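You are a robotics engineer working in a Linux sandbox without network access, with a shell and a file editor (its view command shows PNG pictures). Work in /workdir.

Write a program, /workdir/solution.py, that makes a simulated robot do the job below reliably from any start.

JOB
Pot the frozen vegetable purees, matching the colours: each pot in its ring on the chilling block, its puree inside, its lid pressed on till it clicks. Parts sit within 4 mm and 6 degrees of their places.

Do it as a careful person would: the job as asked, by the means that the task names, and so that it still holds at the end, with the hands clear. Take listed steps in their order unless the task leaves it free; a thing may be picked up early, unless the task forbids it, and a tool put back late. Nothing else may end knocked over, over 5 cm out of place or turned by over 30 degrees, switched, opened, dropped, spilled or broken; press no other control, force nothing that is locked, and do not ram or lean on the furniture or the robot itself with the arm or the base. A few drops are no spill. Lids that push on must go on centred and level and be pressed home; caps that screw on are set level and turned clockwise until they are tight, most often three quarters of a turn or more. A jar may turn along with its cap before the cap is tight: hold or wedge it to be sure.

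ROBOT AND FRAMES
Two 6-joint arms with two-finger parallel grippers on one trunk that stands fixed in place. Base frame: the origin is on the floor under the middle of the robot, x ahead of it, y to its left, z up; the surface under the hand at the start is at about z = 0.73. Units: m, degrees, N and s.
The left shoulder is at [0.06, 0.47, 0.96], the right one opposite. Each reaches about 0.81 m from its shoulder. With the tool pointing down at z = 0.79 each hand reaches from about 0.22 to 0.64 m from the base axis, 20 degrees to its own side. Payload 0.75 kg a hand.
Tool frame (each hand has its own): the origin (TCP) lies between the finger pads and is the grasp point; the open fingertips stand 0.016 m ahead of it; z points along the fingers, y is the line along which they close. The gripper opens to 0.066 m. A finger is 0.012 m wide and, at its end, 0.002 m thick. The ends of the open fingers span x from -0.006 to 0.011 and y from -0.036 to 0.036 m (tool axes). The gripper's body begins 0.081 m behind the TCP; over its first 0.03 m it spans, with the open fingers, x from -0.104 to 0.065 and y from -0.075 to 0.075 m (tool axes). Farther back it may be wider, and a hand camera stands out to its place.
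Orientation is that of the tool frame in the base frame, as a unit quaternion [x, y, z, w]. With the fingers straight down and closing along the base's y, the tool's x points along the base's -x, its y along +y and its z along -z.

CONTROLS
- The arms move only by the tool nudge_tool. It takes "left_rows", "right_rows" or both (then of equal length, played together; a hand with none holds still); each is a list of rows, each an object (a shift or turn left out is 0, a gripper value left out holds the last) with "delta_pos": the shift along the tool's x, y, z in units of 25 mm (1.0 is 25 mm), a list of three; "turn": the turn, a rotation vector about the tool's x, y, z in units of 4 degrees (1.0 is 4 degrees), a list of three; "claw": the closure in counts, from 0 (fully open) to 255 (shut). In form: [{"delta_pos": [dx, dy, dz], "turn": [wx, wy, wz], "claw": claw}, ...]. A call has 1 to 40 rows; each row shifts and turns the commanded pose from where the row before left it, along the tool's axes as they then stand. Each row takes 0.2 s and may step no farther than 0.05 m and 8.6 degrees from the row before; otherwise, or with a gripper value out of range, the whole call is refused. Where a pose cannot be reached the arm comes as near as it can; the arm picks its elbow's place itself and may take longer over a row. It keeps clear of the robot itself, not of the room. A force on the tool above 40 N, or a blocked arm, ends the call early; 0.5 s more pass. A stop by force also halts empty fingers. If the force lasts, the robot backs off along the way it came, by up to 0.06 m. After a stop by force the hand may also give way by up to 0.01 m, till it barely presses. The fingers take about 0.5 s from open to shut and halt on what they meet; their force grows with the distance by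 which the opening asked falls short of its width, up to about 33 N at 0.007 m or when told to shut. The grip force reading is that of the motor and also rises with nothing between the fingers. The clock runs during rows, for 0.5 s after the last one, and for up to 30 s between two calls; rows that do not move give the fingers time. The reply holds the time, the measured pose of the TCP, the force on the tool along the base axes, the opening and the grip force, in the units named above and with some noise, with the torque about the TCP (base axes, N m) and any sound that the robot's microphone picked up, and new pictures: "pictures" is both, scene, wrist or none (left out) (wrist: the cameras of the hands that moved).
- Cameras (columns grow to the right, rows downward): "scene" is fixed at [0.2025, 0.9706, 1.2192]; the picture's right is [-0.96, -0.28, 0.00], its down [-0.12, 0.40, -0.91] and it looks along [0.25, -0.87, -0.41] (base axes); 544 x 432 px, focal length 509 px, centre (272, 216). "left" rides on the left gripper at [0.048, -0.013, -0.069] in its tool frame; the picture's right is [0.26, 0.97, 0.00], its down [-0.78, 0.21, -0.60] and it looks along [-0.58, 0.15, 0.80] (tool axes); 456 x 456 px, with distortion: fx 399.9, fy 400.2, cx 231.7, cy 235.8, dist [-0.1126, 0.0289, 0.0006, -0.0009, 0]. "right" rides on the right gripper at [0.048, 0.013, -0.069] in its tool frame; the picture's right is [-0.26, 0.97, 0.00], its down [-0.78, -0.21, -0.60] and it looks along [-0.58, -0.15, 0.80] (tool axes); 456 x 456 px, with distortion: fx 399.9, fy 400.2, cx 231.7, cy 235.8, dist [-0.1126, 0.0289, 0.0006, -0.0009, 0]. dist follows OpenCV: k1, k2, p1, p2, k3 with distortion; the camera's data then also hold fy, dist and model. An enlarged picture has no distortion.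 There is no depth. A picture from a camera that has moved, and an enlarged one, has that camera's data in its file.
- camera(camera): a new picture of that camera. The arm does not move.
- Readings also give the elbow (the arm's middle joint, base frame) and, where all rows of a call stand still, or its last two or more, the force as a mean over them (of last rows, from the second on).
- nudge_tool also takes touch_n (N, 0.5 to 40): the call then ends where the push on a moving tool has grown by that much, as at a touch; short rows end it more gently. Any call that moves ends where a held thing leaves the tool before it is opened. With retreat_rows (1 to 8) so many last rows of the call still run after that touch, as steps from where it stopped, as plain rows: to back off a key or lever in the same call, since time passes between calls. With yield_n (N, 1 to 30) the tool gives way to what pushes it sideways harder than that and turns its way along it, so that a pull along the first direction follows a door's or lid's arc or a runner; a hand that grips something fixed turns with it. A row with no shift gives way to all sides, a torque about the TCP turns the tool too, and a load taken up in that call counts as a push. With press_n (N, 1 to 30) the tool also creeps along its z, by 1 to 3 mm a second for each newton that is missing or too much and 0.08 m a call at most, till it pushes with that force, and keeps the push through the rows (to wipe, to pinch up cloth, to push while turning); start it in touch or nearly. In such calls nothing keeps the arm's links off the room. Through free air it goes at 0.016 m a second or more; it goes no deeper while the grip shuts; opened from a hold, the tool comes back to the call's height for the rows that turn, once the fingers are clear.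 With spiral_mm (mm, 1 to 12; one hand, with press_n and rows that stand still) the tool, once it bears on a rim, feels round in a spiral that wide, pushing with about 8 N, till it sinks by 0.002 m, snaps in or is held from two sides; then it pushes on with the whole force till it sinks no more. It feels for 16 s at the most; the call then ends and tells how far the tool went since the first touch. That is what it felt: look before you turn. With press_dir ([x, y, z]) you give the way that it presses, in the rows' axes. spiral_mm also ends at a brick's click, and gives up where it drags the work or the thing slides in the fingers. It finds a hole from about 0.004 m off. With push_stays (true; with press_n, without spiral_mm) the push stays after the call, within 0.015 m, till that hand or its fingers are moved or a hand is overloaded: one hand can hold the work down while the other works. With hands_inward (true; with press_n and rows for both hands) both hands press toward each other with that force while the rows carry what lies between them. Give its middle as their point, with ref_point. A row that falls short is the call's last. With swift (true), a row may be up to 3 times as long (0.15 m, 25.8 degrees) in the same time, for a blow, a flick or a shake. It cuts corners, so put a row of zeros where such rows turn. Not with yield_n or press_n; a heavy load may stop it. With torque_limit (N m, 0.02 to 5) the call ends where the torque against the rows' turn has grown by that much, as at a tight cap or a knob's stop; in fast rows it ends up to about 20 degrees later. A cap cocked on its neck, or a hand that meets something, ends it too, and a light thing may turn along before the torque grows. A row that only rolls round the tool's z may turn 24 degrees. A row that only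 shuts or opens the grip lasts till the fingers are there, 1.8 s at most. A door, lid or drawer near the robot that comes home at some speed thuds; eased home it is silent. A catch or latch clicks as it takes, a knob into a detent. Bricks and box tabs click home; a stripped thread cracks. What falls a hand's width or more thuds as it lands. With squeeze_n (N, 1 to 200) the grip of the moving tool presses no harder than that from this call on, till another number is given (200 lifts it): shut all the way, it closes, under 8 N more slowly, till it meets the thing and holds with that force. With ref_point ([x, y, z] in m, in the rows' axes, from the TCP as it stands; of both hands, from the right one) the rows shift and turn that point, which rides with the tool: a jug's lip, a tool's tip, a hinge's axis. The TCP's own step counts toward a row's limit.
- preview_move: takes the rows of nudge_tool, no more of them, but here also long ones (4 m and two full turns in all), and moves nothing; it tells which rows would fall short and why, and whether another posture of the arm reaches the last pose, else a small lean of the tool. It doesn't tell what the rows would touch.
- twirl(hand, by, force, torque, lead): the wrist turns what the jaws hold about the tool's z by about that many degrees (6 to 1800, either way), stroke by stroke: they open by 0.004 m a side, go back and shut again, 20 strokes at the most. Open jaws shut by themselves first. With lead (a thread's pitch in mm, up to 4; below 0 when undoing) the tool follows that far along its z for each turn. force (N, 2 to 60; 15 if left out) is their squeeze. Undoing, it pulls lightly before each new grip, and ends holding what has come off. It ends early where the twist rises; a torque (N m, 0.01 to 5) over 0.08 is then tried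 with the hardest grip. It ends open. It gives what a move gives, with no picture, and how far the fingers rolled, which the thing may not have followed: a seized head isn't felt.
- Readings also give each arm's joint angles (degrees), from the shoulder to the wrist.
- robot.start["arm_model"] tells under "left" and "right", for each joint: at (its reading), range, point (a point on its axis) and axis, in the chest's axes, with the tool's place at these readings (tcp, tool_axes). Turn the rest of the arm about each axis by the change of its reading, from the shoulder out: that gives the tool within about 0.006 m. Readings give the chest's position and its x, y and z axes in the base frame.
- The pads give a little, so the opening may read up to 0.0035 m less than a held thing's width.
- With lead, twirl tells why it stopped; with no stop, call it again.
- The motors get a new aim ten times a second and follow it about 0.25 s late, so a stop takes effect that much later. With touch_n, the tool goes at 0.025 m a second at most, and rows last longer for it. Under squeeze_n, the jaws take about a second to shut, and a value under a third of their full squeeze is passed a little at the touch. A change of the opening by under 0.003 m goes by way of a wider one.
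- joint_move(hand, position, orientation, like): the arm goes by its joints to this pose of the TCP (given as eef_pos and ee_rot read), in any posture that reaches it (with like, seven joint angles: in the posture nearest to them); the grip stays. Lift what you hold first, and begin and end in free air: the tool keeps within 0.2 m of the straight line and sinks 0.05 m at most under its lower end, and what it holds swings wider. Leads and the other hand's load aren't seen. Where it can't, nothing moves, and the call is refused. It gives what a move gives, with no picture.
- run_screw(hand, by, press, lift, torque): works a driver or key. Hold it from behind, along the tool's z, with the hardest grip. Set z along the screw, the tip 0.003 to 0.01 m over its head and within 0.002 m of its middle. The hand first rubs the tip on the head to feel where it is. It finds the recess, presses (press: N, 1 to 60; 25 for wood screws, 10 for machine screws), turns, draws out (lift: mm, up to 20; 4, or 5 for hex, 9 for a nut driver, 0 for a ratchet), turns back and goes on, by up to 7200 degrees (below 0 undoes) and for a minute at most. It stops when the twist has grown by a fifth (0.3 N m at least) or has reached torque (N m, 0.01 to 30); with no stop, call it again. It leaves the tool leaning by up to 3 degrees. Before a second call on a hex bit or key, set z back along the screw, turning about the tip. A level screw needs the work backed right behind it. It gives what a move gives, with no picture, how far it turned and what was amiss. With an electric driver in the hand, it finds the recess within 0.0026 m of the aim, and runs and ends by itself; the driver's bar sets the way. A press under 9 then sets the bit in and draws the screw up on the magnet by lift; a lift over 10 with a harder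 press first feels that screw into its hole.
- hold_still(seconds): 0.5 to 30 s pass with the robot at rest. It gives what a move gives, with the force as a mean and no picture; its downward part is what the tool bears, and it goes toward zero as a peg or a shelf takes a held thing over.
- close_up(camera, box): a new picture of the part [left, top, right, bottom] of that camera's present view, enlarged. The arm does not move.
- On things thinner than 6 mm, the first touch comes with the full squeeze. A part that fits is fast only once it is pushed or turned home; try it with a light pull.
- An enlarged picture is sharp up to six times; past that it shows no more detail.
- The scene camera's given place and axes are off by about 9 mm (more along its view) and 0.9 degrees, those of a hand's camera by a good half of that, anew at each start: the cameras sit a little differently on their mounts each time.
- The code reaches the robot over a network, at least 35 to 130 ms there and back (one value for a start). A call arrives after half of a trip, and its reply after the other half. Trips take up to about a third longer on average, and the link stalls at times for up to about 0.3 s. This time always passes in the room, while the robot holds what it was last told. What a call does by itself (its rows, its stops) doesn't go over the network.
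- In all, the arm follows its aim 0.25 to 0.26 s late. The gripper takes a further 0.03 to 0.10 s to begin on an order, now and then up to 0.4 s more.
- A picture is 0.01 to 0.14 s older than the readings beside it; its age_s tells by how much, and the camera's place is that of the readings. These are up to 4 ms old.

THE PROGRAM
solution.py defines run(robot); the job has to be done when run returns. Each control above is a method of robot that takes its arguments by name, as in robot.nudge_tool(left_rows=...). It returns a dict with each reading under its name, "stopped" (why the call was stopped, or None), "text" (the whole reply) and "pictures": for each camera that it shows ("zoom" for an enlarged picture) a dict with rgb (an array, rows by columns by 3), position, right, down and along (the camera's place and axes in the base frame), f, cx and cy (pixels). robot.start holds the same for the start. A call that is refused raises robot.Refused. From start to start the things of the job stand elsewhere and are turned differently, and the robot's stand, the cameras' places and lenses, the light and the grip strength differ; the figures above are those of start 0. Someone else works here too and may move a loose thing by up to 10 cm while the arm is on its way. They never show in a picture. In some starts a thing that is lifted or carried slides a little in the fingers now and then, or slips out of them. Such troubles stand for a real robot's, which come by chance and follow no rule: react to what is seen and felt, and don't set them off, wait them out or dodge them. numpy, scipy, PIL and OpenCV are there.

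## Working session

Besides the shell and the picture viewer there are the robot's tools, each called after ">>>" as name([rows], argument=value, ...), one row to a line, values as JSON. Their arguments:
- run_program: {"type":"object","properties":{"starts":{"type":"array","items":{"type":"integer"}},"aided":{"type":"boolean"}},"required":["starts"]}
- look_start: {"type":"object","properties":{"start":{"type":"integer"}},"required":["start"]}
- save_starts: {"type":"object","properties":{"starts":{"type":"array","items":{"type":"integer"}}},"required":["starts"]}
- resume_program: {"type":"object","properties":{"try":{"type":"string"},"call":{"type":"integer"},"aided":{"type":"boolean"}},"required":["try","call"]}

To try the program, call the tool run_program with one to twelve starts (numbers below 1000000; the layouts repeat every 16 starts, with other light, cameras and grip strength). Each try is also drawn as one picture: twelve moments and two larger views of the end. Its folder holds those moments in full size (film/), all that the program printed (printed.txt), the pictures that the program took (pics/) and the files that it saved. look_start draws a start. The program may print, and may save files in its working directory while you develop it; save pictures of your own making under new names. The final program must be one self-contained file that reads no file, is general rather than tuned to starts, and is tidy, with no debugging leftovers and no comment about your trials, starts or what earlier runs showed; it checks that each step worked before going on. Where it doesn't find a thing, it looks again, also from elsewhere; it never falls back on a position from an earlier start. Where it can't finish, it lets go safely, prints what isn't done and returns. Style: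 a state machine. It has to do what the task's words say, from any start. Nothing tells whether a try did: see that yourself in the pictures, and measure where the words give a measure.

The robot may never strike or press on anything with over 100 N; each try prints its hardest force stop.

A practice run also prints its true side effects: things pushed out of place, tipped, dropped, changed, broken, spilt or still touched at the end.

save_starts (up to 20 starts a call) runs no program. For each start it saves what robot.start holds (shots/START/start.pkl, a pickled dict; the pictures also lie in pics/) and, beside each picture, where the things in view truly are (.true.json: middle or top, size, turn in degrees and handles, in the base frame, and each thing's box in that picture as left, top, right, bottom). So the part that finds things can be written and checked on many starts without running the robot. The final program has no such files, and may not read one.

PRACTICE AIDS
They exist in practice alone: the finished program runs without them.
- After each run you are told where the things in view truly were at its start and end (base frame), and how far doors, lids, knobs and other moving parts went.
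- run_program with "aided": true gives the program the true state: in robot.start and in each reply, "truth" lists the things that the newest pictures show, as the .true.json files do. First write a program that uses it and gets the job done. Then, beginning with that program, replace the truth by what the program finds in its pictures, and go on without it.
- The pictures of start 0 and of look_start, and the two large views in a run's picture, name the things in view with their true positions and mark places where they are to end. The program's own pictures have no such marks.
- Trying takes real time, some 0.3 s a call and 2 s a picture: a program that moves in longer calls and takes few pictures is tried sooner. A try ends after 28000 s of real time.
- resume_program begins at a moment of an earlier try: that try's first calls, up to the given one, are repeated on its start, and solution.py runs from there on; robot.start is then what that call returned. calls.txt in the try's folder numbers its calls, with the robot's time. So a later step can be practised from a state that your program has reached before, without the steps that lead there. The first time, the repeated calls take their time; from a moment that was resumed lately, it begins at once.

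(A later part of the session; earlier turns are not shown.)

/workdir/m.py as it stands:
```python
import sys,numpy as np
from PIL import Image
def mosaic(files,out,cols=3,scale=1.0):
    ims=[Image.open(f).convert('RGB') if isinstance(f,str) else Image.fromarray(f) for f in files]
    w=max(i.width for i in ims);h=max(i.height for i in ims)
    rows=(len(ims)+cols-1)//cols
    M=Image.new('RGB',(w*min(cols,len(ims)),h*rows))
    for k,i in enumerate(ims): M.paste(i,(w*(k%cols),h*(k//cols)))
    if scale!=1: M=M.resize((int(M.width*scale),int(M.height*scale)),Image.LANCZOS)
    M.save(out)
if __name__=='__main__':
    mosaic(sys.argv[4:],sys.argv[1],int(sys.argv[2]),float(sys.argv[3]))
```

```bash
cd /workdir && cat src/d_hand.py src/e_bench.py
```

```text
# ---------------------------------------------------------------- one arm

class Trouble(Exception):
    """A step did not work out; the job looks at the scene again before it goes on."""


def reading_of(reply, side):
    return np.array(reply[f"{side}_eef_pos"], float), Rotation.from_quat(reply[f"{side}_ee_rot"]).as_matrix()


def camera_pose(picture):
    axes = np.column_stack([picture["right"], picture["down"], picture["along"]])
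    return np.array(picture["position"], float), Rotation.from_matrix(axes).as_matrix()


def claw_for(opening):
    return int(np.clip(round(255 * (1 - opening / FULL_OPENING)), 0, 255))


class Hand:
    """One arm with its gripper and camera. Poses going in and out are true poses.

    Friction lets each joint rest anywhere in a band around its command. The hand keeps track of the
    command and of both ends of each band, and leads every joint by the end it is moving toward.
    """
    ROW_SHIFT, ROW_TURN = 0.045, 8.0 * DEG
    LEARNING = np.array([0.2, 0.6, 0.4, 0.0, 0.0, 0.0])
    SHOULDER_STOP = 69.8 * DEG
    DRAW_IN = np.array([0.0, -1.0, 2.1, 0.0, -1.1, 0.0])  # eases the shoulder off its stop, keeping the hand's height
    COMPLIANCE = np.array([0.3, 0.3, 0.33, 0.5, 0.35, 0.5]) * DEG  # per newton metre
    STUCK_BELOW = np.array([0.025, 0.025, 0.04, 0.2, 0.1, 0.3]) * DEG

    def __init__(self, robot, side, calibration):
        self.robot, self.side, self.calibration = robot, side, calibration
        self.outward = 1.0 if side == "left" else -1.0
        self.reply = robot.start
        picture = robot.start["pictures"][side]
        self.lens = Lens(picture)
        (position, tool), (eye, axes) = self.reading, camera_pose(picture)
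        self.mount = self.given_mount = tool.T @ (eye - position), tool.T @ axes
        self.command = self.reading
        self.band_shift = np.zeros((2, 6))
        self.heard = ""

    @property
    def reading(self):
        return reading_of(self.reply, self.side)

    @property
    def pose(self):
        return self.calibration.true_pose(self.side, self.reading)

    @property
    def joints(self):
        return inverse(self.side, self.reading)

    @property
    def opening(self):
        return float(self.reply[f"{self.side}_opening"])

    def joints_for(self, pose, rounds=3):
        return inverse(self.side, self.calibration.reading_for(self.side, pose, rounds))

    def miss(self, pose, point=FINGER_CORNER):
        """How far a point that rides with the tool is from where this pose would put it."""
        position, tool = self.pose
        return position + tool @ point - pose[0] - pose[1] @ point

    def band(self, q):
        """Joint angle minus command, for joints that are rising (first row) and falling (second row)."""
        reach = flat_distance(forward(self.side, q)[0], SHOULDERS[self.side])
        return np.array([[-0.28, 0.9 * reach, 0.0, -0.25, -0.1, -0.4],
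                         [0.28, 3.3 * reach, 1.1, 0.25, 0.3, 0.4]]) * DEG + self.band_shift

    def view(self, picture):
        eye, axes = camera_pose(picture)
        tool = axes @ self.given_mount[1].T
        reading = eye - tool @ self.given_mount[0], tool
        return View(picture["rgb"], self.lens, self.mount, self.side, reading,
                    self.calibration.true_pose(self.side, reading), self.opening)

    def picture(self):
        return self.robot.camera(camera=self.side)["pictures"][self.side]

    def look(self):
        return self.view(self.picture())

    def send(self, rows):
        for first in range(0, len(rows), 40):
            self.reply = self.robot.nudge_tool(**{f"{self.side}_rows": rows[first:first + 40]})
            self.heard += str(self.reply.get("heard", ""))
            if self.reply["stopped"]:
                self.recentre()
                raise Trouble(self.reply["stopped"])

    def recentre(self):
        """Takes the command to be wherever it would hold the arm as it stands."""
        q = self.joints
        self.command = forward(self.side, q - self.band(q).mean(axis=0))
        self.band_shift[:] = 0

    def rows_through(self, commands):
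        rows = []
        for q in commands:
            position, tool = forward(self.side, q)
            shift, turn = position - self.command[0], rotation_vector(self.command[1].T @ tool)
            count = int(max(np.linalg.norm(shift) / self.ROW_SHIFT, np.linalg.norm(turn) / self.ROW_TURN)) + 1
            for k in range(count):
                axes = self.command[1] @ rotation(turn * k / count)
                rows.append({"delta_pos": (axes.T @ shift / count / 0.025).tolist(),
                             "turn": (turn / count / (4 * DEG)).tolist()})
            self.command = position, tool
        return rows

    def follow(self, path, opening=None, learn=True):
        """Takes the joints through a list of angles, leading each by its friction."""
        reached, command = self.joints, inverse(self.side, self.command)
        heading, run = np.zeros(6), np.zeros(6)
        commands = []
        for q in path:
            q = q + max(q[1] - self.SHOULDER_STOP, 0) * self.DRAW_IN
            moves = np.abs(q - reached) > self.STUCK_BELOW
            now = np.where(moves, np.sign(q - reached), heading)
            run = np.where(now == heading, run, 0) + moves * np.abs(q - reached)
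            heading, reached = now, np.where(moves, q, reached)
            rising, falling = self.band(q)
            command = np.where(moves, q - np.where(heading > 0, rising, falling), command)
            commands.append(command)
        rows = self.rows_through(commands) + [{}]
        if opening is not None:
            rows[0]["claw"] = claw_for(opening)
        self.send(rows)
        if learn:
            q = self.joints
            lag, band = q - command, self.band(q)
            for end, direction in enumerate((1, -1)):
                slid = (heading == direction) & (run > 0.5 * DEG)
                self.band_shift[end] += self.LEARNING * slid * np.clip(lag - band[end], -DEG, DEG)

    def swing_path(self, goal, bow):
        """Joint angles that swing the hand about the shoulder, drawn in by `bow` on the way and never dipping."""
        def spread_out(q):
            _, points, (tcp, _) = chain(self.side, q)
            wrist = points[3] - SHOULDERS[self.side]
            return np.array([q[0], np.hypot(wrist[0], wrist[1]), wrist[2], q[3], q[1] + q[2] + q[4], q[5], tcp[2]])

        def gather(t):
            waist, out, up, roll, pitch, turn, tcp_z = a + (b - a) * t
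            out = max(out - 2 * bow * np.sqrt(max(t * (1 - t), 0)), min(out, 0.2))
            for _ in range(2):
                shoulder, elbow = arm_angles(out, up)
                q = np.array([waist, shoulder, elbow, roll, max(pitch - shoulder - elbow, least_pitch), turn])
                up += tcp_z - forward(self.side, q)[0][2]
            return q

        a, b, least_pitch = spread_out(self.joints), spread_out(goal), min(self.joints[4], goal[4])
        count = int(np.max(np.abs(b - a) / [3.5 * DEG, 0.03, 0.03, 6 * DEG, 5 * DEG, 6 * DEG, 0.03]) + bow / 0.02) + 3
        return [gather(t) for t in eased(count)]

    def travel(self, pose, opening=None):
        """A long move through free air that keeps the hand and its load off the instruction card."""
        def room(q):
            pose = forward(self.side, q)
            return min(card_distance(hull_at(pose)).min(), card_distance(pose[0]) - 0.035)

        goal = self.joints_for(pose)
        enough = min(0.03, room(self.joints), room(goal)) - 0.003
        paths = [self.swing_path(goal, bow) for bow in (0.0, 0.03, 0.06, 0.09, 0.12)]
        self.follow(max(paths, key=lambda path: min(enough, *map(room, path))), opening)
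        if np.linalg.norm(self.miss(pose)) > 0.02:
            raise Trouble("the arm fell short")

    def glide(self, pose, step=0.015, opening=None, learn=True):
        """A straight move, by about `step` a row."""
        start, end = self.reading, self.calibration.reading_for(self.side, pose)
        shift, turn = end[0] - start[0], rotation_vector(end[1] @ start[1].T)
        count = int(max(np.linalg.norm(shift) / step, np.linalg.norm(turn) / (4 * DEG))) + 2
        path = [inverse(self.side, (start[0] + t * shift, rotation(t * turn) @ start[1])) for t in eased(count)]
        self.follow(path, opening, learn)

    def line_up(self, pose, tolerance, point=FINGER_CORNER):
        """Glides to a pose, and again while a point that rides with the tool is not over its place."""
        for _ in range(4):
            self.glide(pose, 0.012)
            if np.linalg.norm(self.miss(pose, point)[:2]) < tolerance:
                return
        if np.linalg.norm(self.miss(pose, point)) > 3 * tolerance:
            raise Trouble("the hand would not line up")

    def lower(self, pose, point=FINGER_CORNER):
        """Glides gently to a pose that something may keep it from; returns how far above it the hand stays."""
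        self.glide(pose, 0.008, learn=False)
        return self.miss(pose, point)[2]

    def bear_down(self, force):
        """Winds the joints up so that the tool, which is in touch, presses straight down with about this force."""
        q = self.joints
        start = inverse(self.side, self.command)
        end = q - self.band(q).mean(axis=0) - self.COMPLIANCE * jacobian(self.side, q)[2] * force
        self.send(self.rows_through([start + (end - start) * t for t in (0.4, 0.7, 1.0)]) + [{}])

    def jump(self, pose):
        """A move by the robot's own joint motion, after which the command is known exactly."""
        reading = self.calibration.reading_for(self.side, pose)
        q = inverse(self.side, reading) / DEG
        like = [-self.outward * q[0], q[1], 0.0, q[2], -self.outward * q[3], q[4], -self.outward * q[5]]
        self.reply = self.robot.joint_move(hand=self.side, position=reading[0].tolist(), like=[float(a) for a in like],
                                           orientation=Rotation.from_matrix(reading[1]).as_quat().tolist())
        self.command = reading
        self.band_shift[:] = 0

    def set_fingers(self, opening):
        self.send([{"claw": claw_for(opening)}, {}])

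    def grips(self, shape):
        return abs(self.opening - (2 * shape.radius - 0.0015)) < 0.005


def eased(count):
    """Shares of a move done after each of `count` rows, with a gentle start and end."""
    t = np.arange(1, count + 1) / count
    return t - 0.7 * np.sin(2 * np.pi * t) / (2 * np.pi)


# ---------------------------------------------------------------- what is known of the table

def name_of(shape, colour):
    return f"{colour} {shape.name}"


class Bench:
    """The block with its coloured rings, the parts seated on it, and the loose parts."""

    def __init__(self, calibration):
        self.calibration = calibration
        self.rings = {}      # colour: centre in the block's axes
        self.seated = {}     # name: part in the block's axes
        self.loose = {}      # name: part
        self.last_seen = {}  # name: place

    @property
    def block_pose(self):
        x, y, yaw = self.calibration.block
        return np.array([x, y, 0.0]), about_z(yaw)

    def block_distance(self, points):
        position, axes = self.block_pose
        return box_distance((points - position) @ axes, 0.0, BLOCK_HALF)

    def parts(self):
        return [*self.loose.values(), *(part.moved(self.block_pose) for part in self.seated.values())]

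    def goal(self, shape, colour, foot_z):
        """A part over its ring or, if that holds its pot already, over the pot."""
        pot = self.seated.get(name_of(POT, colour))
        x, y, _ = pot.middle if pot else self.rings[colour]
        return Part(shape, np.array([x, y, foot_z + shape.height / 2]), colour=colour).moved(self.block_pose)

    def note(self, part):
        self.loose[part.name] = part
        self.last_seen[part.name] = part.middle

    def seat(self, part):
        self.loose.pop(part.name, None)
        self.seated[part.name] = part.relative_to(self.block_pose)
        self.last_seen[part.name] = part.middle

    def track_block(self, view, hidden=(), start=None):
        """Refines the calibration by the rings in a picture. False if they are not where they should be."""
        bare = view.without(part.body(0.002) for part in [*self.parts(), *hidden])
        expected, spread = self.calibration.expect(view.side, view.reading)
        fit = fit_block(bare, expected, spread, (8, 5, 3, 2, 2), start if start is None else np.r_[expected[:6], start])
        if fit.seen["rings"] < 0.06:
            return start is None
        if fit.support["rings"] < 0.6:
            return False
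        self.calibration.absorb(view.side, view.reading, fit.values, fit.spread)
        view.set_pose(self.calibration.true_pose(view.side, view.reading))
        return True

    def find_block(self, view):
        """Looks for the block anywhere in a picture. False if it does not show well."""
        guess, score = spot_block(view)
        if score < 0.6:
            return False
        if not self.calibration.block.any():
            self.calibration.release_block(guess)
        yaw = self.calibration.block[2]
        return self.track_block(view, start=[*guess[:2], yaw + (guess[2] - yaw + np.pi / 2) % np.pi - np.pi / 2])

    def read_rings(self, views):
        band = circle((RING_OUTER + RING_INNER) / 2)
        costs = []
        for centre in RING_CENTRES:
            samples = [view.colours(on_block(self.calibration.block, centre + band)) for view in views]
            costs.append(np.mean([colour_costs(colours) for colours in samples if len(colours) > 20], axis=0))
        self.rings = {COLOURS[colour]: RING_CENTRES[ring] for ring, colour in zip(*linear_sum_assignment(costs))}

    def on_table(self, place):
        return self.block_distance(place) > 0 and card_distance(np.r_[place[:2], TABLE_Z]) > -0.01

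    def update(self, views):
        """Notes the loose parts that these pictures show, and returns their names."""
        things = one_each([s for view in views for s in spot_parts(view, (TABLE_Z + BOARD_Z) / 2, self.on_table)])
        seen = []
        for shape in SHAPES:
            mine = [s for s in things if s.part.shape is shape]
            colours = [colour for colour in COLOURS if name_of(shape, colour) not in self.seated]
            costs = np.array([[self.doubt(s, colour) for colour in colours] for s in mine]).reshape(len(mine), len(colours))
            for row, column in zip(*linear_sum_assignment(np.minimum(costs, 12))):
                if costs[row, column] < 12:
                    part = replace(mine[row].part, colour=colours[column])
                    self.note(part if part.tilt > 4.5 * DEG else replace(part, axis=UP))
                    seen.append(part.name)
        return seen

    def doubt(self, sighting, colour):
        """How much speaks against a sighting being the part of this colour."""
        known = self.loose.get(name_of(sighting.part.shape, colour))
        elsewhere = known is not None and flat_distance(known.middle, sighting.part.middle) > 0.025
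        return sighting.costs[COLOURS.index(colour)] + (8 + 8 * elsewhere) * max(0.9 - sighting.merit, 0) + 6 * elsewhere

    def confirm(self, view, shape, colour):
        """The part as a slanting view shows it in its seat, or None if it does not sit there."""
        seat = self.goal(shape, colour, shape.seat_z)
        if shape is PUREE:
            pot = find_part(view, replace(self.goal(POT, colour, POT.seat_z), shape=FILLED_POT), 0.005, may_tip=False)
            if pot is None:
                return None
            self.seat(replace(pot.part, shape=POT))
            seat = self.goal(shape, colour, shape.seat_z)
            plan = Plan(view, seat.top[2], seat.top, 0.035)
            peaks = [(flat_distance(place, seat.top), score) for place, score in plan.peaks(plan.circles(shape.mark[0]), 0.2, 0.002)]
            note("puree", pot.quality, np.array(peaks[:2]))
            return seat if any(distance < 0.005 and score > 0.5 for distance, score in peaks) else None
        sighting = find_part(view, seat, 0.008)
        if sighting is None:
            return None
        part = sighting.part
        note("confirm", part.name, (part.middle - seat.middle) * 1000, part.tilt / DEG, sighting.quality)
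        seated = flat_distance(part.middle, seat.middle) < 0.004 and abs(part.middle[2] - seat.middle[2]) < 0.005
        return part if seated and part.tilt < 6 * DEG else None
```

```bash
cd /workdir && cat src/f_plan.py src/g_job.py
```

```text
# ---------------------------------------------------------------- choosing poses

LEANS = np.r_[10:38:4, 38:52:2] * DEG
TURNS = np.outer((1, -1), np.r_[4:20:4, 22:180:10]).ravel() * DEG  # of a hand's heading from its arm's


def headings(hand, place):
    return bearing(hand.side, place) + TURNS


def hold_at(part, lean, height):
    """A part in the axes of a tool that leans so and has the corner of its fingertips at a height on the part."""
    tool = leaning(0.0, lean)
    return replace(part, middle=FINGER_CORNER + tool.T @ [0.0015, 0, part.shape.height / 2 - height], axis=tool.T @ UP)


def hand_pose(hold, part, heading):
    """The pose of a hand with this heading at which what it holds coincides with `part`."""
    level = leaning(heading, 0.0)
    tool = swing(UP, part.axis) @ swing(level @ hold.axis, UP) @ level
    return part.middle - tool @ hold.middle, tool


def strain(q):
    """How awkward a posture is: near 0 if it is comfortable, infinite if the arm cannot take it."""
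    waist, shoulder, elbow, roll, pitch, turn = np.abs(q[0]) / DEG, *(q[1:3] / DEG), *(np.abs(q[3:]) / DEG)
    if not (waist < 110 and -60 < shoulder < 70.8 and 26 < elbow < 165 and roll < 160 and 9 < pitch < 115 and turn < 168):
        return np.inf
    excess = np.array([(shoulder - 63) / 4, (55 - elbow) / 15, (elbow - 140) / 20, (28 - pitch) / 10,
                       (roll - 80) / 50, (turn - 155) / 12])
    return float(np.sum(np.maximum(excess, 0) ** 2))


@dataclass
class Move:
    """One hand's carrying of a part to its seat or, for want of reach, to a spot on the table."""
    cost: float
    hand: Hand = None
    hold: Part = None
    heading: float = 0.0
    goal: Part = None
    to_seat: bool = True


class Planner:
    """Rates the hands' poses by posture and by the room around them, apart from the named parts."""

    def __init__(self, bench, ignoring=()):
        self.bench = bench
        self.others = [part for part in bench.parts() if part.name not in ignoring]
        self.columns = np.array([[*part.middle[:2], part.shape.radius + 0.004 + np.sin(part.tilt) * part.shape.height / 2,
                                  max(part.body()[:, 2].max(), ground_under(part.middle) + part.shape.height)]
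                                 for part in self.others]).reshape(-1, 4)
        self.tables = {}

    def crowding(self, pose):
        points, room = hull_at(pose), HAND_HULL[:, 3]
        x, y, z = points.T
        at_x, at_y, radius, top = self.columns.T[:, :, None]
        gaps = np.vstack([z - TABLE_Z, card_distance(points), np.maximum(x - PLATFORM_X, z - PLATFORM_Z),
                          np.maximum(self.bench.block_distance(points) - 0.002, z - BLOCK_Z),
                          np.maximum(np.hypot(x - at_x, y - at_y) - radius, z - top)])
        boards = np.array([np.maximum(box_distance(points, *board) - 0.004, z - BOARD_Z) for board in BOARDS])
        slack, board_slack = (((g - room) / (0.001 + 0.5 * room)).min(axis=1) for g in (gaps, boards))
        return np.inf if slack.min() < -1 else 3 * (np.exp(-slack).sum() + np.exp(-np.maximum(board_slack, -0.7)).sum())

    def height_error(self, part):
        """How much higher a loose part must truly stand than it was measured, to rest on the table or a board."""
        if self.bench.block_distance(part.middle) < part.shape.radius:
            return 0.0
        lowest = part.body()[:, 2].min()
        return (BOARD_Z if part.tilt < 1e-3 and lowest > (TABLE_Z + BOARD_Z) / 2 else TABLE_Z) - lowest

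    def rate(self, hand, pose, height_error=0.0):
        """The cost of a pose, and its joint angles."""
        q = inverse(hand.side, pose)
        if q[2] < ELBOW_BEND + 1e-3:
            return np.inf, q
        cost = self.crowding(raised(pose, height_error))
        if cost < np.inf:
            q = hand.joints_for(pose, rounds=1)
        return cost + strain(q), q

    def easiest(self, hand, poses, near):
        """Of some poses, each with a cost of its own, the best for an arm that comes from joint angles `near`."""
        rated = [(self.rate(hand, pose), own, k) for k, (pose, own) in enumerate(poses)]
        return min((cost + own + 0.5 * np.abs(q - near).sum(), k) for (cost, q), own, k in rated)

    def best_heading(self, hand, hold, part):
        options = headings(hand, part.middle)
        cost, k = self.easiest(hand, [(hand_pose(hold, part, heading), 0.0) for heading in options], hand.joints)
        return cost, options[k]

    def viewpoint(self, hand, target, eye_z, near=None):
        """Cost and pose of a look at a place, slanting enough to show how a part there leans."""
        poses = []
        for lean, heading in product((42, 34, 26), headings(hand, target)):
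            tool = leaning(heading, lean * DEG)
            ray = tool @ hand.mount[1] @ [0.0, -0.2, 1.0]
            poses.append(((target + ray * (eye_z - target[2]) / ray[2] - tool @ hand.mount[0], tool), (42 - lean) / 6))
        cost, k = self.easiest(hand, poses, hand.joints if near is None else near)
        return cost, poses[k][0]

    def table(self, hand, part):
        """Cost and last joint angle of holding a part where it is, by lean and heading."""
        if (hand, part) not in self.tables:
            holds, error = [hold_at(part, lean, part.shape.grip_height) for lean in LEANS], self.height_error(part)
            rated = [[self.rate(hand, hand_pose(hold, part, heading), error) for heading in headings(hand, part.middle)]
                     for hold in holds]
            self.tables[hand, part] = np.array([[(cost, q[5]) for cost, q in row] for row in rated]).transpose(2, 0, 1)
        return self.tables[hand, part]

    def leg(self, hand, part, goal, failed=()):
        """The best way for one hand to carry a part to a goal, if possible not with a heading that has failed."""
        (pick, pick_turn), (place, place_turn) = self.table(hand, part), self.table(hand, goal)
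        pick = pick + 0.3 * (pick_turn * hand.outward > 0) + 0.5 * ((LEANS[:, None] - 26 * DEG) / (14 * DEG)) ** 2
        options = headings(hand, part.middle)
        for side, heading in failed:
            pick = pick + 2.0 * (side == hand.side) * (np.cos(options - heading) > 0.9)
        total = pick[:, :, None] + place[:, None, :] + 0.08 * (pick_turn[:, :, None] - place_turn[:, None, :]) ** 2
        lean, heading, _ = np.unravel_index(total.argmin(), total.shape)
        return Move(total.min(), hand, hold_at(part, LEANS[lean], part.shape.grip_height), options[heading], goal)

    def free_spots(self, part):
        """The part as it would stand at the roomiest flat places between the arms."""
        spots = []
        for x, y in product(np.arange(0.27, 0.66, 0.015), np.arange(-0.30, 0.301, 0.015)):
            place = np.array([x, y, TABLE_Z])
            to_boards = min(box_distance(place, *board) for board in BOARDS)
            to_parts = min((flat_distance(place, other.middle) - other.shape.radius for other in self.others), default=1.0)
            room = min(abs(to_boards) + 0.008, self.bench.block_distance(place), card_distance(place), to_parts - 0.005)
            if room > part.shape.radius + 0.016:
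                place[2] = ground_under(place) + part.shape.height / 2
                spots.append((min(room, 0.075) - 0.1 * abs(y) - 0.03 * x, replace(part, middle=place, axis=UP)))
        chosen = []
        for _, spot in sorted(spots, key=lambda item: -item[0]):
            if len(chosen) < 10 and all(flat_distance(spot.middle, other.middle) > 0.055 for other in chosen):
                chosen.append(spot)
        return chosen

    def sketch(self, hands, part, seat):
        """A first idea of which hand takes a part, and how."""
        direct = min((self.leg(hand, part, seat) for hand in hands), key=lambda move: move.cost)
        return direct if direct.cost < 6 else min((self.leg(hand, part, part) for hand in hands), key=lambda move: move.cost)

    def plan(self, hand, hands, part, seat, failed):
        """The first move, by one hand, of the best way to seat a part; its cost is infinite if there is none."""
        best = self.leg(hand, part, seat, failed)
        to_beat = best.cost
        for spot in self.free_spots(part) if to_beat > 6 else ():
            first = self.leg(hand, part, spot, failed)
            if 4 + first.cost < to_beat:
                total = 4 + first.cost + min(self.leg(second, spot, seat).cost for second in hands)
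                if total < to_beat:
                    best, to_beat = replace(first, to_seat=False), total
        return best


# ---------------------------------------------------------------- the job

class State(Enum):
    SURVEY = auto()
    CHOOSE = auto()
    SEARCH = auto()
    APPROACH = auto()
    GRASP = auto()
    CARRY = auto()
    SET_DOWN = auto()
    VERIFY = auto()
    PRESS = auto()
    RECOVER = auto()
    INSPECT = auto()
    DONE = auto()


# Places of the hand for looking over the table: distance from the shoulder and outward bearing in degrees.
SURVEY_STATIONS = ((0.34, 18), (0.58, 10), (0.62, -2), (0.62, -18), (0.62, -38), (0.62, -62), (0.34, -18))
SEARCH_PLACES = [np.array([x, y, BOARD_Z]) for x in (0.27, 0.43, 0.59, 0.74) for y in np.arange(-0.54, 0.55, 0.18)
                 if card_distance(np.array([x, y, TABLE_Z])) > 0]
CARRY_Z = 0.812    # of a carried part's underside
LOOK_Z = 0.96      # of the camera for a close look
MOST_SETBACKS = 8  # for any one part


class Job:
    """The state machine. Each state's method does one step, checks it, and returns the next state."""

    def __init__(self, robot):
        self.robot = robot
        self.calibration = Calibration()
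        self.bench = Bench(self.calibration)
        self.hands = [Hand(robot, side, self.calibration) for side in SHOULDERS]
        self.hand = None    # the one at work; the other is parked
        self.shape, self.colour = None, None  # of the part in work
        self.move = None
        self.origin = None  # the part in work as it stood
        self.held = None    # the same in tool axes, while the hand holds it
        self.clicked = set()
        self.setbacks = Counter()
        self.blocked = {}   # name: how many parts were seated when no hand could take it
        self.failed = {}    # name: (side, heading) of the grasps that went wrong

    @property
    def name(self):
        return name_of(self.shape, self.colour) if self.shape else "survey"

    def run(self):
        state = State.SURVEY
        while state is not State.DONE and sum(self.setbacks.values()) < 10 * MOST_SETBACKS:
            try:
                state = getattr(self, state.name.lower())()
            except (Trouble, self.robot.Refused) as trouble:
                print(f"{self.name}, {state.name.lower()}: {trouble}")
                self.setbacks[self.name] += 1
                state = State.RECOVER
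        self.finish()

    # ---- helpers

    def planner(self):
        return Planner(self.bench, (self.name, name_of(POT, self.colour)) if self.shape else ())

    @staticmethod
    def station(hand, distance, azimuth, z=1.06):
        angle = azimuth * DEG * hand.outward
        position = SHOULDERS[hand.side] * [1, 1, 0] + [distance * np.cos(angle), distance * np.sin(angle), z]
        return position, leaning(angle + 20 * DEG * hand.outward, 34 * DEG)

    def use(self, hand):
        """Parks the other hand, if that one was at work."""
        if self.hand not in (None, hand):
            self.hand.travel(self.station(self.hand, *SURVEY_STATIONS[0]))
        self.hand = hand

    def observe(self, target, eye_z=LOOK_Z, hands=None, near=None):
        """Takes the handiest camera over a place and returns its view."""
        planner = Planner(self.bench)
        options = [(*planner.viewpoint(hand, target, eye_z, near), hand) for hand in hands or self.hands]
        cost, pose, hand = min(options, key=lambda option: option[0] + 3 * (option[2] is not self.hand))
        if cost == np.inf:
            raise Trouble("no hand can look there")
        self.use(hand)
        hand.travel(pose, FULL_OPENING)
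        return hand.look()

    def check_block(self, view, hidden=()):
        if not self.bench.track_block(view, hidden):
            raise Trouble("the block is not where it was")

    def check_hold(self):
        """Measures how the part sits in the fingers; returns the view."""
        if not self.hand.grips(self.shape):
            raise Trouble("the part has left the fingers")
        view = self.hand.look()
        sighting = find_part(view, self.held.moved(view.pose), 0.015, may_tip=self.shape is POT)
        if sighting is None:
            raise Trouble("the part does not show between the fingers")
        hold = sighting.part.relative_to(view.pose)
        note("hold", (hold.middle - self.held.middle) * 1000, angle_between(hold.axis, self.held.axis) / DEG, sighting.quality)
        self.held = hold if self.shape is POT else replace(hold, axis=self.held.axis)
        return view

    # ---- states

    def survey(self):
        """Looks over the table with each hand, finding its camera's mount, the block and the parts."""
        again = self.setbacks["survey"]
        for hand in self.hands:
            hand.jump(self.station(hand, *SURVEY_STATIONS[0]))
        self.hand, shots = None, []
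        for hand in self.hands:
            self.use(hand)
            pictures = []
            for distance, azimuth in SURVEY_STATIONS:
                hand.travel(self.station(hand, distance - 0.02 * again, azimuth - 5 * again), FULL_OPENING)
                pictures.append(hand.picture())
            hand.mount, support = locate_camera([hand.view(picture) for picture in pictures], hand.given_mount)
            if support < 0.7:
                raise Trouble("the fingers do not show clearly")
            if not any([self.bench.find_block(hand.view(picture)) for picture in pictures]):
                raise Trouble("the block does not show")
            for eye_z, turn in ((1.04, 15), (0.97, 70), (0.92, 25)):
                middle = on_block(self.calibration.block, np.zeros(3))
                near = inverse(hand.side, (middle, leaning(bearing(hand.side, middle) + turn * DEG * hand.outward, 0.7)))
                hand.travel(Planner(self.bench).viewpoint(hand, middle, eye_z, near)[1])
                pictures.append(hand.picture())
                self.check_block(hand.view(pictures[-1]))
            shots += [(hand, picture) for picture in pictures]
        views = [hand.view(picture) for hand, picture in shots]
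        self.bench.read_rings(views)
        self.bench.update(views)
        note("survey", self.calibration.block, len(self.bench.loose))
        return State.CHOOSE

    def choose(self):
        """Picks the next part in the card's order: the pots, then the purees, then the lids."""
        for (stage, self.shape), self.colour in product(enumerate(SHAPES), COLOURS):
            ready = stage == 0 or name_of(SHAPES[stage - 1], self.colour) in self.bench.seated
            waits = self.blocked.get(self.name) == len(self.bench.seated) or self.setbacks[self.name] >= MOST_SETBACKS
            if ready and not waits and self.name not in self.bench.seated:
                return State.APPROACH if self.name in self.bench.loose else State.SEARCH
        return State.INSPECT

    def search(self):
        """Looks for a missing part, first around where it was last seen, then all over the table."""
        last = self.bench.last_seen.get(self.name)
        places = list(SEARCH_PLACES)
        place = places.pop(0) if last is None else np.r_[last[:2], BOARD_Z]
        while True:
            if self.name in self.bench.update([self.observe(place, 1.06 - 0.03 * (self.setbacks[self.name] % 3))]):
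                return State.CHOOSE
            if not places:
                self.setbacks[self.name] += 2
                raise Trouble("it is nowhere to be seen")
            anchor = place if last is None else (place + 2 * last) / 3
            place = places.pop(int(np.argmin([flat_distance(other, anchor) for other in places])))

    def approach(self):
        """Looks closely at the part and its neighbours, and plans its move by what shows."""
        part, seat = self.bench.loose[self.name], self.bench.goal(self.shape, self.colour, self.shape.release_z)
        idea = self.planner().sketch(self.hands, part, seat)
        if idea.cost < np.inf:
            view = self.observe(part.top, hands=[idea.hand], near=idea.hand.joints_for(hand_pose(idea.hold, part, idea.heading)))
        else:
            view = self.observe(part.top)
        if self.name not in self.bench.update([view]):
            del self.bench.loose[self.name]
            raise Trouble("it is not where it was")
        self.origin, planner = self.bench.loose[self.name], self.planner()
        self.move = planner.plan(self.hand, self.hands, self.origin, seat, self.failed.get(self.name, ()))
        note("plan", self.name, self.origin.middle, (self.origin.middle - part.middle) * 1000, "tilt", self.origin.tilt / DEG, self.hand.side, self.move.cost,
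             "lean", angle_between(self.move.hold.axis, -UP) / DEG, self.move.heading / DEG, self.move.to_seat or self.move.goal.middle)
        if self.move.cost < np.inf:
            return State.GRASP
        if planner.sketch([hand for hand in self.hands if hand is not self.hand], self.origin, seat).cost < np.inf:
            raise Trouble("this hand cannot take it")
        self.blocked[self.name] = len(self.bench.seated)
        return State.CHOOSE

    def grasp(self):
        hand, move, shape = self.hand, self.move, self.shape
        self.failed.setdefault(self.name, []).append((hand.side, move.heading))
        clear = shape.height - shape.grip_height + 0.008
        hand.travel(raised(hand_pose(move.hold, self.origin, move.heading), 0.06, self.origin.axis))
        sighting = find_part(hand.look(), self.origin, 0.012, may_tip=False)
        if sighting is None:
            raise Trouble("it does not show under the hand")
        note("hover", (sighting.part.middle - self.origin.middle) * 1000, sighting.quality)
        self.origin = sighting.part
        pose = hand_pose(move.hold, self.origin, move.heading)
        hand.line_up(raised(pose, clear, self.origin.axis), 0.002)
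        if hand.lower(pose) > 0.004:
            raise Trouble("the fingers met something on the way down")
        note("down", hand.miss(pose) * 1000, hand.joints / DEG)
        hold = self.origin.relative_to(hand.pose)
        hand.set_fingers(0.0)
        if not hand.grips(shape):
            raise Trouble("the fingers did not close on it")
        self.held = replace(hold, middle=hold.middle * [1, 0, 1], axis=unit(hold.axis * [1, 0, 1]))
        del self.bench.loose[self.name]
        self.failed[self.name].pop()
        hand.glide(raised(pose, max(CARRY_Z - self.origin.foot[2], 0.03)))
        self.check_hold()
        return State.CARRY

    def carry(self):
        cost, self.move.heading = self.planner().best_heading(self.hand, self.held, self.move.goal)
        if cost == np.inf:
            raise Trouble("it cannot be set down as it is held")
        self.hand.travel(raised(hand_pose(self.held, self.move.goal, self.move.heading), CARRY_Z - self.move.goal.foot[2]))
        return State.SET_DOWN

    def set_down(self):
        """Lowers the part into its seat or onto its spot, aiming by fresh pictures, and lets go."""
        hand, shape, move = self.hand, self.shape, self.move

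        def pose_at(foot_z):
            goal = self.bench.goal(shape, self.colour, foot_z) if move.to_seat else move.goal
            return raised(hand_pose(self.held, goal, move.heading), foot_z - goal.foot[2])

        def aim():
            view = self.check_hold()
            if move.to_seat:
                self.check_block(view, [self.held.moved(view.pose)])

        entry_z, release_z = (shape.entry_z, shape.release_z) if move.to_seat else (move.goal.foot[2],) * 2
        self.calibration.loosen_block()
        aim()
        hand.glide(pose_at(entry_z + 0.012))
        aim()
        hand.heard = ""
        hand.line_up(pose_at(entry_z + 0.005), 0.0012 if move.to_seat else 0.003, self.held.foot)
        note("lined", hand.miss(pose_at(entry_z + 0.005), self.held.foot) * 1000, hand.joints / DEG)
        for foot_z in sorted({max(entry_z - 0.007, release_z), release_z}, reverse=True):
            short = hand.lower(pose_at(foot_z), self.held.foot)
            note("lower", hand.miss(pose_at(foot_z), self.held.foot) * 1000, hand.reply[f"{hand.side}_force"])
            if short > 0.0045:
                raise Trouble("it does not go down all the way")
        hand.set_fingers(FULL_OPENING)
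        self.held = None
        if not move.to_seat:
            self.bench.note(move.goal)
        self.bench.last_seen[self.name] = move.goal.middle
        hand.glide(raised(hand.pose, 0.06))
        return State.VERIFY if move.to_seat else State.CHOOSE

    def verify(self):
        """Checks by a slanting look that the part sits where it belongs."""
        seat = self.bench.goal(self.shape, self.colour, self.shape.seat_z)
        view = self.observe(seat.top, hands=[self.hand])
        self.check_block(view, [seat])
        part = self.bench.confirm(view, self.shape, self.colour)
        if part is None:
            raise Trouble("it does not sit in its place")
        self.bench.seat(part)
        return State.PRESS if self.shape is LID else State.CHOOSE

    def press(self):
        """Presses on the middle of the lid with shut fingertips, harder and harder, until it clicks."""
        hand, lid = self.hand, self.bench.goal(LID, self.colour, LID.seat_z)
        poses = [(hand_pose(hold_at(lid, lean, LID.height + 0.001), lid, heading), lean / (20 * DEG))
                 for lean, heading in product(LEANS, headings(hand, lid.middle))]
        pose = poses[self.planner().easiest(hand, poses, hand.joints)[1]][0]
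        hand.travel(raised(pose, 0.04), 0.0)
        hand.line_up(raised(pose, 0.008), 0.002)
        hand.lower(raised(pose, -0.001))
        for force in (14, 20, 26, 31, 35):
            hand.bear_down(force)
            note("press", force, hand.miss(pose) * 1000, hand.reply[f"{hand.side}_force"], hand.heard)
            if "snap" in hand.heard:
                self.clicked.add(self.colour)
                break
        hand.glide(raised(pose, 0.06))
        if self.colour not in self.clicked:
            self.bench.note(self.bench.seated.pop(self.name).moved(self.bench.block_pose))
            raise Trouble("it did not click")
        return State.CHOOSE

    def recover(self):
        """Gets the hand out of the work and decides how to go on."""
        if self.hand is None or not self.bench.loose and not self.bench.seated:
            return State.SURVEY if self.setbacks["survey"] < 4 else State.DONE
        hand = self.hand
        if self.held is not None and not hand.grips(self.shape):
            self.held, self.bench.last_seen[self.name] = None, hand.pose[0]
        if self.held is None:
            hand.set_fingers(FULL_OPENING)
        hand.glide(raised(hand.pose, max(0.86 - hand.pose[0][2], 0.01)))
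        hand.jump(raised(hand.pose, 0.01))
        if self.held is None:
            return State.CHOOSE
        if self.setbacks[self.name] % 3 == 0:
            self.move = replace(self.move, goal=self.origin, to_seat=False)
        return State.CARRY

    def inspect(self):
        """Looks once more at each lid."""
        view, self.shape = None, LID
        for self.colour in COLOURS:
            if self.name not in self.bench.seated or view and self.bench.confirm(view, LID, self.colour):
                continue
            view = self.observe(self.bench.goal(LID, self.colour, LID.seat_z).top, 1.0)
            self.check_block(view)
            if not self.bench.confirm(view, LID, self.colour):
                print("INSPECT FAILED", self.name)
        return State.DONE

    def finish(self):
        """Parks the hand and tells what is not done."""
        self.use(None)
        undone = [name_of(shape, colour) for shape, colour in product(SHAPES, COLOURS)
                  if name_of(shape, colour) not in self.bench.seated]
        print("Not done: " + ", ".join(undone) if undone else "All six pots are filled and their lids have clicked.")


def run(robot):
    Job(robot).run()
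```

```bash
cd /workdir && cat dev/rec.py dev/off.py; wc -l runs/011_start4/notes.txt; sed -n 96,260p runs/011_start4/notes.txt | cut -c1-200
```

```text
"""development only: records every call of a try"""
import pickle, traceback, time
class Rec:
    def __init__(s,robot):
        s._r=robot;s.start=robot.start;s.Refused=robot.Refused;s.log=[('start',{},robot.start)]
    def __getattr__(s,name):
        f=getattr(s._r,name)
        def g(**k):
            r=f(**k);s.log.append((name,k,r));return r
        return g
def recorded(fn):
    def run(robot):
        import builtins
        r=Rec(robot);REC[:]=[r];t=time.time();pr=builtins.print
        builtins.print=lambda *a,**k:(pr("[%d]"%(len(r.log)-1),*a,**k,flush=True),note("!!!",*a))
        try: fn(r)
        finally:
            builtins.print=pr
            pickle.dump(r.log,open('log.pkl','wb'));print('real %.0f s, cpu %.0f s'%(time.time()-t,time.process_time()))
    return run
def note(*a):
    f=lambda x:(np.array2string(x,precision=3 if np.abs(x).max(initial=0)<1 else 1,suppress_small=True,max_line_width=200).replace('\n','') if isinstance(x,np.ndarray) else '%.2f'%x if isinstance(x,float) else str(x))
    open('notes.txt','a').write('[%d] '%(len(REC[0].log)-1)+' '.join(map(f,a))+'\n')
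REC=[]
import pickle,sys,glob,json,time
sys.path.insert(0,'/workdir/dev');sys.path.insert(0,'/workdir')
from lib import *
import lib
from m import mosaic
np.set_printoptions(precision=2,suppress=True,linewidth=200)
class Off:
        s.log=pickle.load(open(path,'rb'));s.start=s.log[0][2]
        s.cal=Calibration();s.H={k:Hand(s,k,s.cal) for k in SHOULDERS}
        s.pics=[];last=s.start;s.truth={}
        for i,(m,k,r) in enumerate(s.log):
            if 'left_eef_pos' in r: last=r
            for t in r.get('truth',[]): s.truth.setdefault(t['name'],t)
            if i:
                for side,p in (r.get('pictures') or {}).items():
                    if side in SHOULDERS: s.pics.append((i,side,p,last))
    def view(s,k):
        i,side,p,last=s.pics[k];h=s.H[side];h.reply=last;return h.view(p)
    def at(s,call): return s.view([p[0] for p in s.pics].index(call))
    def locate(s,n=7):
        out={}
        for side,h in s.H.items():
            V=[s.view(k) for k,p in enumerate(s.pics) if p[1]==side][:n]
            h.mount,out[side]=locate_camera(V,h.given_mount)
        return out
def draw(view,curves,col=(255,0,255),im=None,z=1):
    if im is None: im=cv2.resize(np.clip(view.rgb,0,255).astype(np.uint8),None,fx=z,fy=z,interpolation=cv2.INTER_CUBIC)
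    for P in curves:
        px=view.pixels(P)
        for p in ((px+.5)*z-.5).round().astype(int):
            if 0<=p[0]<im.shape[1] and 0<=p[1]<im.shape[0]: im[p[1],p[0]]=col
    return im
VEG={'tomato':'red','pea':'green','carrot':'orange','beetroot':'purple','potato':'white','pumpkin':'yellow'}
def label(n):
    w=n.split()
    if 'lid' in w: return w[0],LID
    if 'pot' in w: return w[0],POT
    if 'puree' in w: return VEG[w[1]],PUREE
def true_parts(o,layout=None):
    T=dict(o.truth)
    if layout is not None:
        for f in glob.glob(f'/workdir/shots/{layout}/pics/*.true.json'):
            j=json.load(open(f))
            for t in (j if isinstance(j,list) else j.get('things',[])): T.setdefault(t['name'],t)
    out=[]
    for n,t in T.items():
        if label(n):
            c,sh=label(n);p=Part(sh,np.array(t['centre']),colour=c);p.t=t.get('tilt',0);out.append(p)
    return out
def part_curves(view,p):
    R=swing(UP,p.axis);return [p.points(c[0]) for c in shape_curves(p.shape,R.T@(view.eye-p.foot)).values()]
272 runs/011_start4/notes.txt
[249] lined [-0.311  0.275 -0.847] [ 33.8  50.6  60.4  10.3  44.4 153.2]
[250] lower [-1.6 -0.8 -2.4] [-2.9, -1.5, 1.9]
[251] lower [-0.289  0.018 -0.093] [1.1, 0.9, 2.2]
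[255] puree 0.59 [[0.002 0.865]]
[257] plan green puree [ 0.363 -0.13   0.744] [ 0.6  1.4 -3. ] tilt 0.00 right 1.03 lean 34.00 90.27 True
[259] hover [-1.   0.9 -4. ] 0.76
[262] down [2.7 1.6 0.6] [ 37.3  33.4 113.9  67.8  28.1  63. ]
[265] hold [ 2.   0.4 -4.7] 0.09 1.00
[267] hold [ 0.005 -0.165 -0.326] 0.12 0.87
[269] !!! green puree, set_down: the part does not show between the fingers
[273] hold [ 0.052  0.074 -0.057] 0.11 0.83
[275] hold [ 0.211  0.178 -0.132] 0.12 0.81
[276] lined [ 0.842  0.466 -0.049] [ 39.1  61.4  42.2  10.1  43.4 157.9]
[277] lower [ 0.285 -0.139 -0.542] [1.7, 1.2, 1.4]
[278] lower [0.8 0.  1.8] [0.7, 0.4, 1.8]
[282] puree 0.80 [[0.003 0.907]]
[284] plan orange puree [ 0.44  -0.248  0.752] [-1.4  1.3 -0.5] tilt 0.00 right 0.00 lean 26.00 82.30 [ 0.315 -0.105  0.745]
[286] hover [-0.3 -0.2  1. ] 0.83
[289] down [ 0.87  -0.241  0.748] [ 20.3  30.4 111.4  43.   33.3  78.8]
[292] hold [ 0.573 -0.397 -0.252] 0.15 0.88
[294] hold [ 0.7  0.7 -1.7] 0.25 1.00
[296] hold [-0.6 -0.5  1.4] 0.34 0.89
[297] lined [-0.406 -0.168 -0.438] [ 45.1  31.6 110.1  43.2  33.5  78.6]
[298] lower [ 0.385  0.119 -0.569] [-4.3, -3.3, 1.0]
[305] plan orange puree [ 0.313 -0.108  0.741] [-2.4 -2.8 -4.6] tilt 0.00 left 0.24 lean 30.00 -82.38 True
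[307] hover [1.  1.6 5.9] 0.95
[309] down [ 0.609 -0.471  0.961] [ -63.    51.5   69.7  -18.4   32.6 -144.3]
[312] hold [-1.5 -0.5  0.6] 0.15 0.97
[314] hold [ 0.25  -0.182 -0.136] 0.13 0.94
[316] hold [ 0.094 -0.007 -0.266] 0.03 0.91
[318] lined [ 0.499 -0.279  0.69 ] [ -33.9   56.9   47.8  -12.5   48.4 -152.4]
[319] lower [ 0.5 -1.  -0.3] [2.2, -0.4, 0.9]
[320] lower [ 0.6 -1.1  2.1] [0.8, -0.8, 1.7]
[324] puree 0.84 [[0.004 0.869] [0.004 0.855]]
[329] plan purple puree [ 0.371 -0.013  0.742] [-2.5  0.5 -4.4] tilt 0.00 right 0.00 lean 26.00 87.73 True
[331] hover [ 0.568 -0.147  0.35 ] 0.74
[333] down [-0.6 -1.2 -1.1] [ 50.7  43.3  87.7  29.1  31.4 116.1]
[336] hold [ 1.4  0.4 -3.3] 0.09 1.00
[338] hold [0.123 0.007 0.211] 0.13 0.91
[340] hold [ 0.251  0.145 -0.587] 0.23 0.95
[342] lined [ 0.105  0.626 -0.088] [ 36.2  41.2  79.2  22.9  40.4 124.8]
[343] lower [2.1 0.6 0.2] [-5.7, -3.7, 1.9]
[344] lower [ 2.9 -0.5  1.5] [0.3, 0.4, 5.2]
[348] puree 0.82 [[0.003 0.926] [0.002 0.898]]
[349] !!! white puree, approach: the arm fell short
[353] !!! white puree, approach: the arm fell short
[358] plan white puree [ 0.406 -0.492  0.743] [-1.4 -2.  -2.5] tilt 0.00 right 0.17 lean 26.00 58.42 True
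[360] hover [-0.4  1.1 -0.4] 0.77
[363] down [ 2.6 -3.   1.3] [-18.2  24.1 128.7  51.7  31.6  54.4]
[366] hold [ 0.3 -0.8 -1.1] 0.33 0.62
[368] hold [-1.3  0.1  1.4] 0.07 0.95
[370] hold [ 0.081 -0.056 -0.116] 0.11 0.97
[371] lined [ 0.228  0.806 -0.514] [ 42.   54.4  52.   17.6  53.4 132.8]
[372] lower [-0.3 -2.7 -2.5] [0.6, 0.8, 1.5]
[373] lower [3.  0.  2.8] [-2.8, -2.5, 1.4]
[377] puree 0.71 [[0.004 0.878] [0.003 0.866]]
[382] plan yellow puree [0.495 0.332 0.751] [ 0.6 -1.4 -1.1] tilt 0.00 left 0.02 lean 26.00 -59.62 True
[384] hover [-0.705  0.47   0.545] 0.66
[387] down [-0.508 -0.183  0.383] [ -8.5  30.7 110.9 -44.8  30.2 -87.6]
[390] hold [ 0.4 -0.7 -2. ] 0.08 0.95
[392] hold [ 0.202 -0.121 -0.471] 0.20 0.79
[394] hold [ 0.092  0.059 -0.215] 0.20 0.87
[395] lined [0.689 0.869 0.672] [ -34.2   47.9   65.   -24.6   53.4 -115.8]
[396] lower [1.2 0.2 1.3] [0.3, -0.7, 1.1]
[397] lower [ 0.2 -0.5  2. ] [0.5, -0.5, 1.1]
[401] puree 0.82 [[0.003 0.942]]
[406] plan red lid [ 0.621 -0.252  0.748] [ 0.2 -1.6  5. ] tilt 0.00 right 0.56 lean 22.00 37.26 True
[408] hover [0.659 0.003 0.89 ] 0.86
[410] down [ 0.774 -0.437 -0.117] [ 19.7  50.7  71.3   9.7  36.8 152.6]
[413] hold [-0.126  0.138  0.049] 0.26 1.00
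[415] hold [ 0.06   0.078 -0.075] 0.36 0.98
[417] hold [ 0.048 -0.069 -0.147] 0.32 0.92
[418] lined [ 0.749 -0.339  0.089] [ 34.2  54.3  54.7   7.3  49.5 156. ]
[419] lower [1.1 3.4 7.6] [-1.3, -1.4, 6.6]
[419] !!! red lid, set_down: it does not go down all the way
[423] hold [-0.051  0.071  0.157] 0.41 1.00
[425] hold [ 0.097 -0.013 -0.168] 0.25 0.88
[427] lined [-0.5 -0.5 -2.8] [ 34.1  54.4  55.    7.9  49.3 155.5]
[428] lower [3.9 2.4 8.4] [-9.0, -6.3, 5.4]
[428] !!! red lid, set_down: it does not go down all the way
[432] hold [-0.249  0.001 -0.435] 0.07 1.00
[434] hold [ 0.166  0.091 -0.12 ] 0.25 0.95
[435] lined [ 0.915  0.205 -0.195] [ 34.2  54.7  53.9   7.5  50.  155.8]
[436] lower [ 0.675  0.035 -0.889] [-0.5, -0.3, 2.8]
[437] lower [0.5 1.2 1.9] [-6.9, -5.2, 3.0]
[441] confirm red lid [-0.212  0.67  -0.54 ] 2.31 0.86
[445] press 14 [-0.3 -0.3 -2.8] [-1.2, -1.1, 14.8] snap
[448] plan green lid [ 0.337 -0.253  0.737] [-0.081  0.661 -0.378] tilt 0.00 right 2.31 lean 34.00 179.98 True
[450] hover [-0.355  0.256 -0.21 ] 0.90
[452] down [ 0.9  0.6 -1.2] [29.7 44.1 93.4 14.6 73.1 18.5]
[455] hold [ 1.3  0.2 -1.9] 0.16 1.00
[457] hold [ 0.265  0.008 -0.489] 0.24 0.95
[459] hold [-0.728 -0.419  0.697] 0.19 0.90
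[462] lined [0.2 1.1 1.7] [ 39.   61.3  44.9  10.8  40.9 157.1]
[463] lower [1.7 0.2 6.1] [-5.9, -4.6, 6.7]
[463] !!! green lid, set_down: it does not go down all the way
[467] hold [-0.564  0.106  0.439] 0.21 0.90
[469] hold [-0.11   0.079  0.244] 0.14 0.93
[472] lined [ 0.6 -0.7 -1.6] [ 38.8  61.3  45.3  11.1  40.5 156.4]
[473] lower [2.6 2.  8. ] [-6.1, -4.8, 3.5]
[473] !!! green lid, set_down: it does not go down all the way
[477] hold [ 0.626  0.242 -0.605] 0.25 0.70
[479] hold [-0.439 -0.247  0.368] 0.15 0.92
[480] lined [-0.2  0.8  2.7] [ 39.   61.   45.2  11.   40.9 157. ]
[481] lower [-1.5 -0.8  0.4] [-3.8, -2.5, 4.3]
[482] lower [-0.4  0.3  2.8] [-9.4, -7.4, 4.3]
[486] confirm green lid [-0.5  1.2  3.3] 9.35 0.88
[486] !!! green lid, verify: it does not sit in its place
[546] !!! green lid, search: it is nowhere to be seen
[605] !!! green lid, search: it is nowhere to be seen
[609] !!! orange lid, approach: stopped in row 26 (right hand): the arm was blocked (hand on something outside); the commanded pose is now the measured one
[613] !!! orange lid, approach: stopped in row 6 (right hand): the arm was blocked (hand on something outside); the commanded pose is now the measured one
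[617] !!! orange lid, approach: stopped in row 6 (right hand): the arm was blocked (hand on something outside); the commanded pose is now the measured one
[621] !!! orange lid, approach: stopped in row 6 (right hand): the arm was blocked (hand on something outside); the commanded pose is now the measured one
[625] !!! orange lid, approach: stopped in row 6 (right hand): the arm was blocked (hand on something outside); the commanded pose is now the measured one
[629] !!! orange lid, approach: stopped in row 6 (right hand): the arm was blocked; the commanded pose is now the measured one
[633] !!! orange lid, approach: stopped in row 6 (right hand): the arm was blocked (hand on something outside); the commanded pose is now the measured one
[637] !!! orange lid, approach: stopped in row 6 (right hand): the arm was blocked (hand on something outside); the commanded pose is now the measured one
[642] plan purple lid [ 0.534 -0.356  0.747] [-0.6 -2.9  3.6] tilt 5.30 right 6.43 lean 26.00 165.54 True
[644] hover [-0.3  0.7 -1. ] 1.00
[648] down [ 1.2  0.9 -1.4] [10.6 57.1 58.3  7.9 82.7 19.7]
[651] hold [ 0.5 -0.1 -1.1] 0.27 0.92
[653] hold [ 0.013 -0.12  -0.06 ] 0.14 0.98
[655] hold [-0.042  0.022  0.177] 0.14 0.98
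[659] lined [-0.5 -1.1 -0. ] [ 34.9  44.4  75.7  25.9  45.3 112.4]
[660] lower [2.9 1.3 5. ] [-3.8, -2.6, 4.6]
[660] !!! purple lid, set_down: it does not go down all the way
[664] hold [ 0.035 -0.042 -0.005] 0.18 0.97
[666] hold [-0.025  0.033  0.125] 0.21 0.97
[667] lined [0.758 0.705 0.027] [ 34.9  44.6  75.6  26.3  44.9 112.2]
[668] lower [ 0.6 -0.3 -1.2] [0.5, 0.7, 1.4]
[669] lower [0.8 0.5 1.5] [-5.7, -3.8, 3.0]
[673] confirm purple lid [ 0.9 -1.   1.6] 0.06 0.93
[677] press 14 [ 1.   2.  -3.5] [4.3, 3.3, 17.0] snap
[680] plan white lid [ 0.428 -0.358  0.749] [-1.5 -0.8 -0.7] tilt 0.00 right 0.58 lean 26.00 68.98 True
[682] hover [-0.2  1.2 -2.7] 0.93
[684] down [ 5.7 -0.5  1.2] [  5.3  27.2 123.2  54.1  27.9  64.5]
[687] hold [ 0.617 -0.536 -0.862] 0.18 0.79
[689] hold [-0.562 -0.151  0.346] 0.38 0.78
[691] hold [-0.14   0.003  0.103] 0.32 0.75
[693] lined [-0.7  0.2  3. ] [ 42.1  55.4  52.8  18.2  51.4 131.7]
[694] lower [2.1 2.4 6.2] [-7.6, -5.5, 4.1]
[694] !!! white lid, set_down: it does not go down all the way
[698] hold [-0.045 -0.064 -0.149] 0.29 0.85
[700] hold [-0.083  0.021  0.047] 0.22 0.80
[701] lined [-0.233 -0.933  0.532] [ 42.   55.8  52.4  18.   51.7 132.2]
[702] lower [2.  1.7 6.1] [-7.4, -6.9, 2.8]
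[702] !!! white lid, set_down: it does not go down all the way
[706] hold [ 0.156 -0.    -0.065] 0.28 0.88
[708] hold [-0.281  0.025  0.216] 0.17 0.83
[711] lined [ 0.2 -0.7 -2.5] [ 42.   56.1  52.5  18.1  51.2 132.2]
[712] lower [1.4 0.6 2.8] [-7.2, -7.0, 1.6]
[713] lower [-0.4 -0.3 -1. ] [-6.1, -6.4, 2.6]
[717] confirm white lid [ 0.5 -1.3  0.5] 0.08 0.77
[722] press 14 [ 0.  -1.4 -2.9] [5.7, 5.9, 13.1] snap
[725] plan yellow lid [ 0.656 -0.374  0.749] [-0.5  2.2 -6. ] tilt 0.00 right 2.83 lean 40.00 -22.87 True
[728] hover [0.139 0.294 0.934] 1.00
[730] down [ 1.1 -0.3  2. ] [ 18.6  49.1  82.  -60.5  28.6 -92.8]
[733] hold [-0.525  0.075  1.   ] 0.11 0.92
[735] hold [-0.134 -0.63   0.733] 0.48 0.76
[737] hold [ 0.5  0.8 -1.2] 0.26 0.82
[740] lined [0.442 0.142 0.81 ] [  52.9   60.2   49.2  -13.6   30.8 -163.6]
[741] lower [3.3 3.1 7. ] [0.8, 0.7, 2.5]
[741] !!! yellow lid, set_down: it does not go down all the way
[745] hold [-2.1 -0.3  1.4] 0.33 0.92
```

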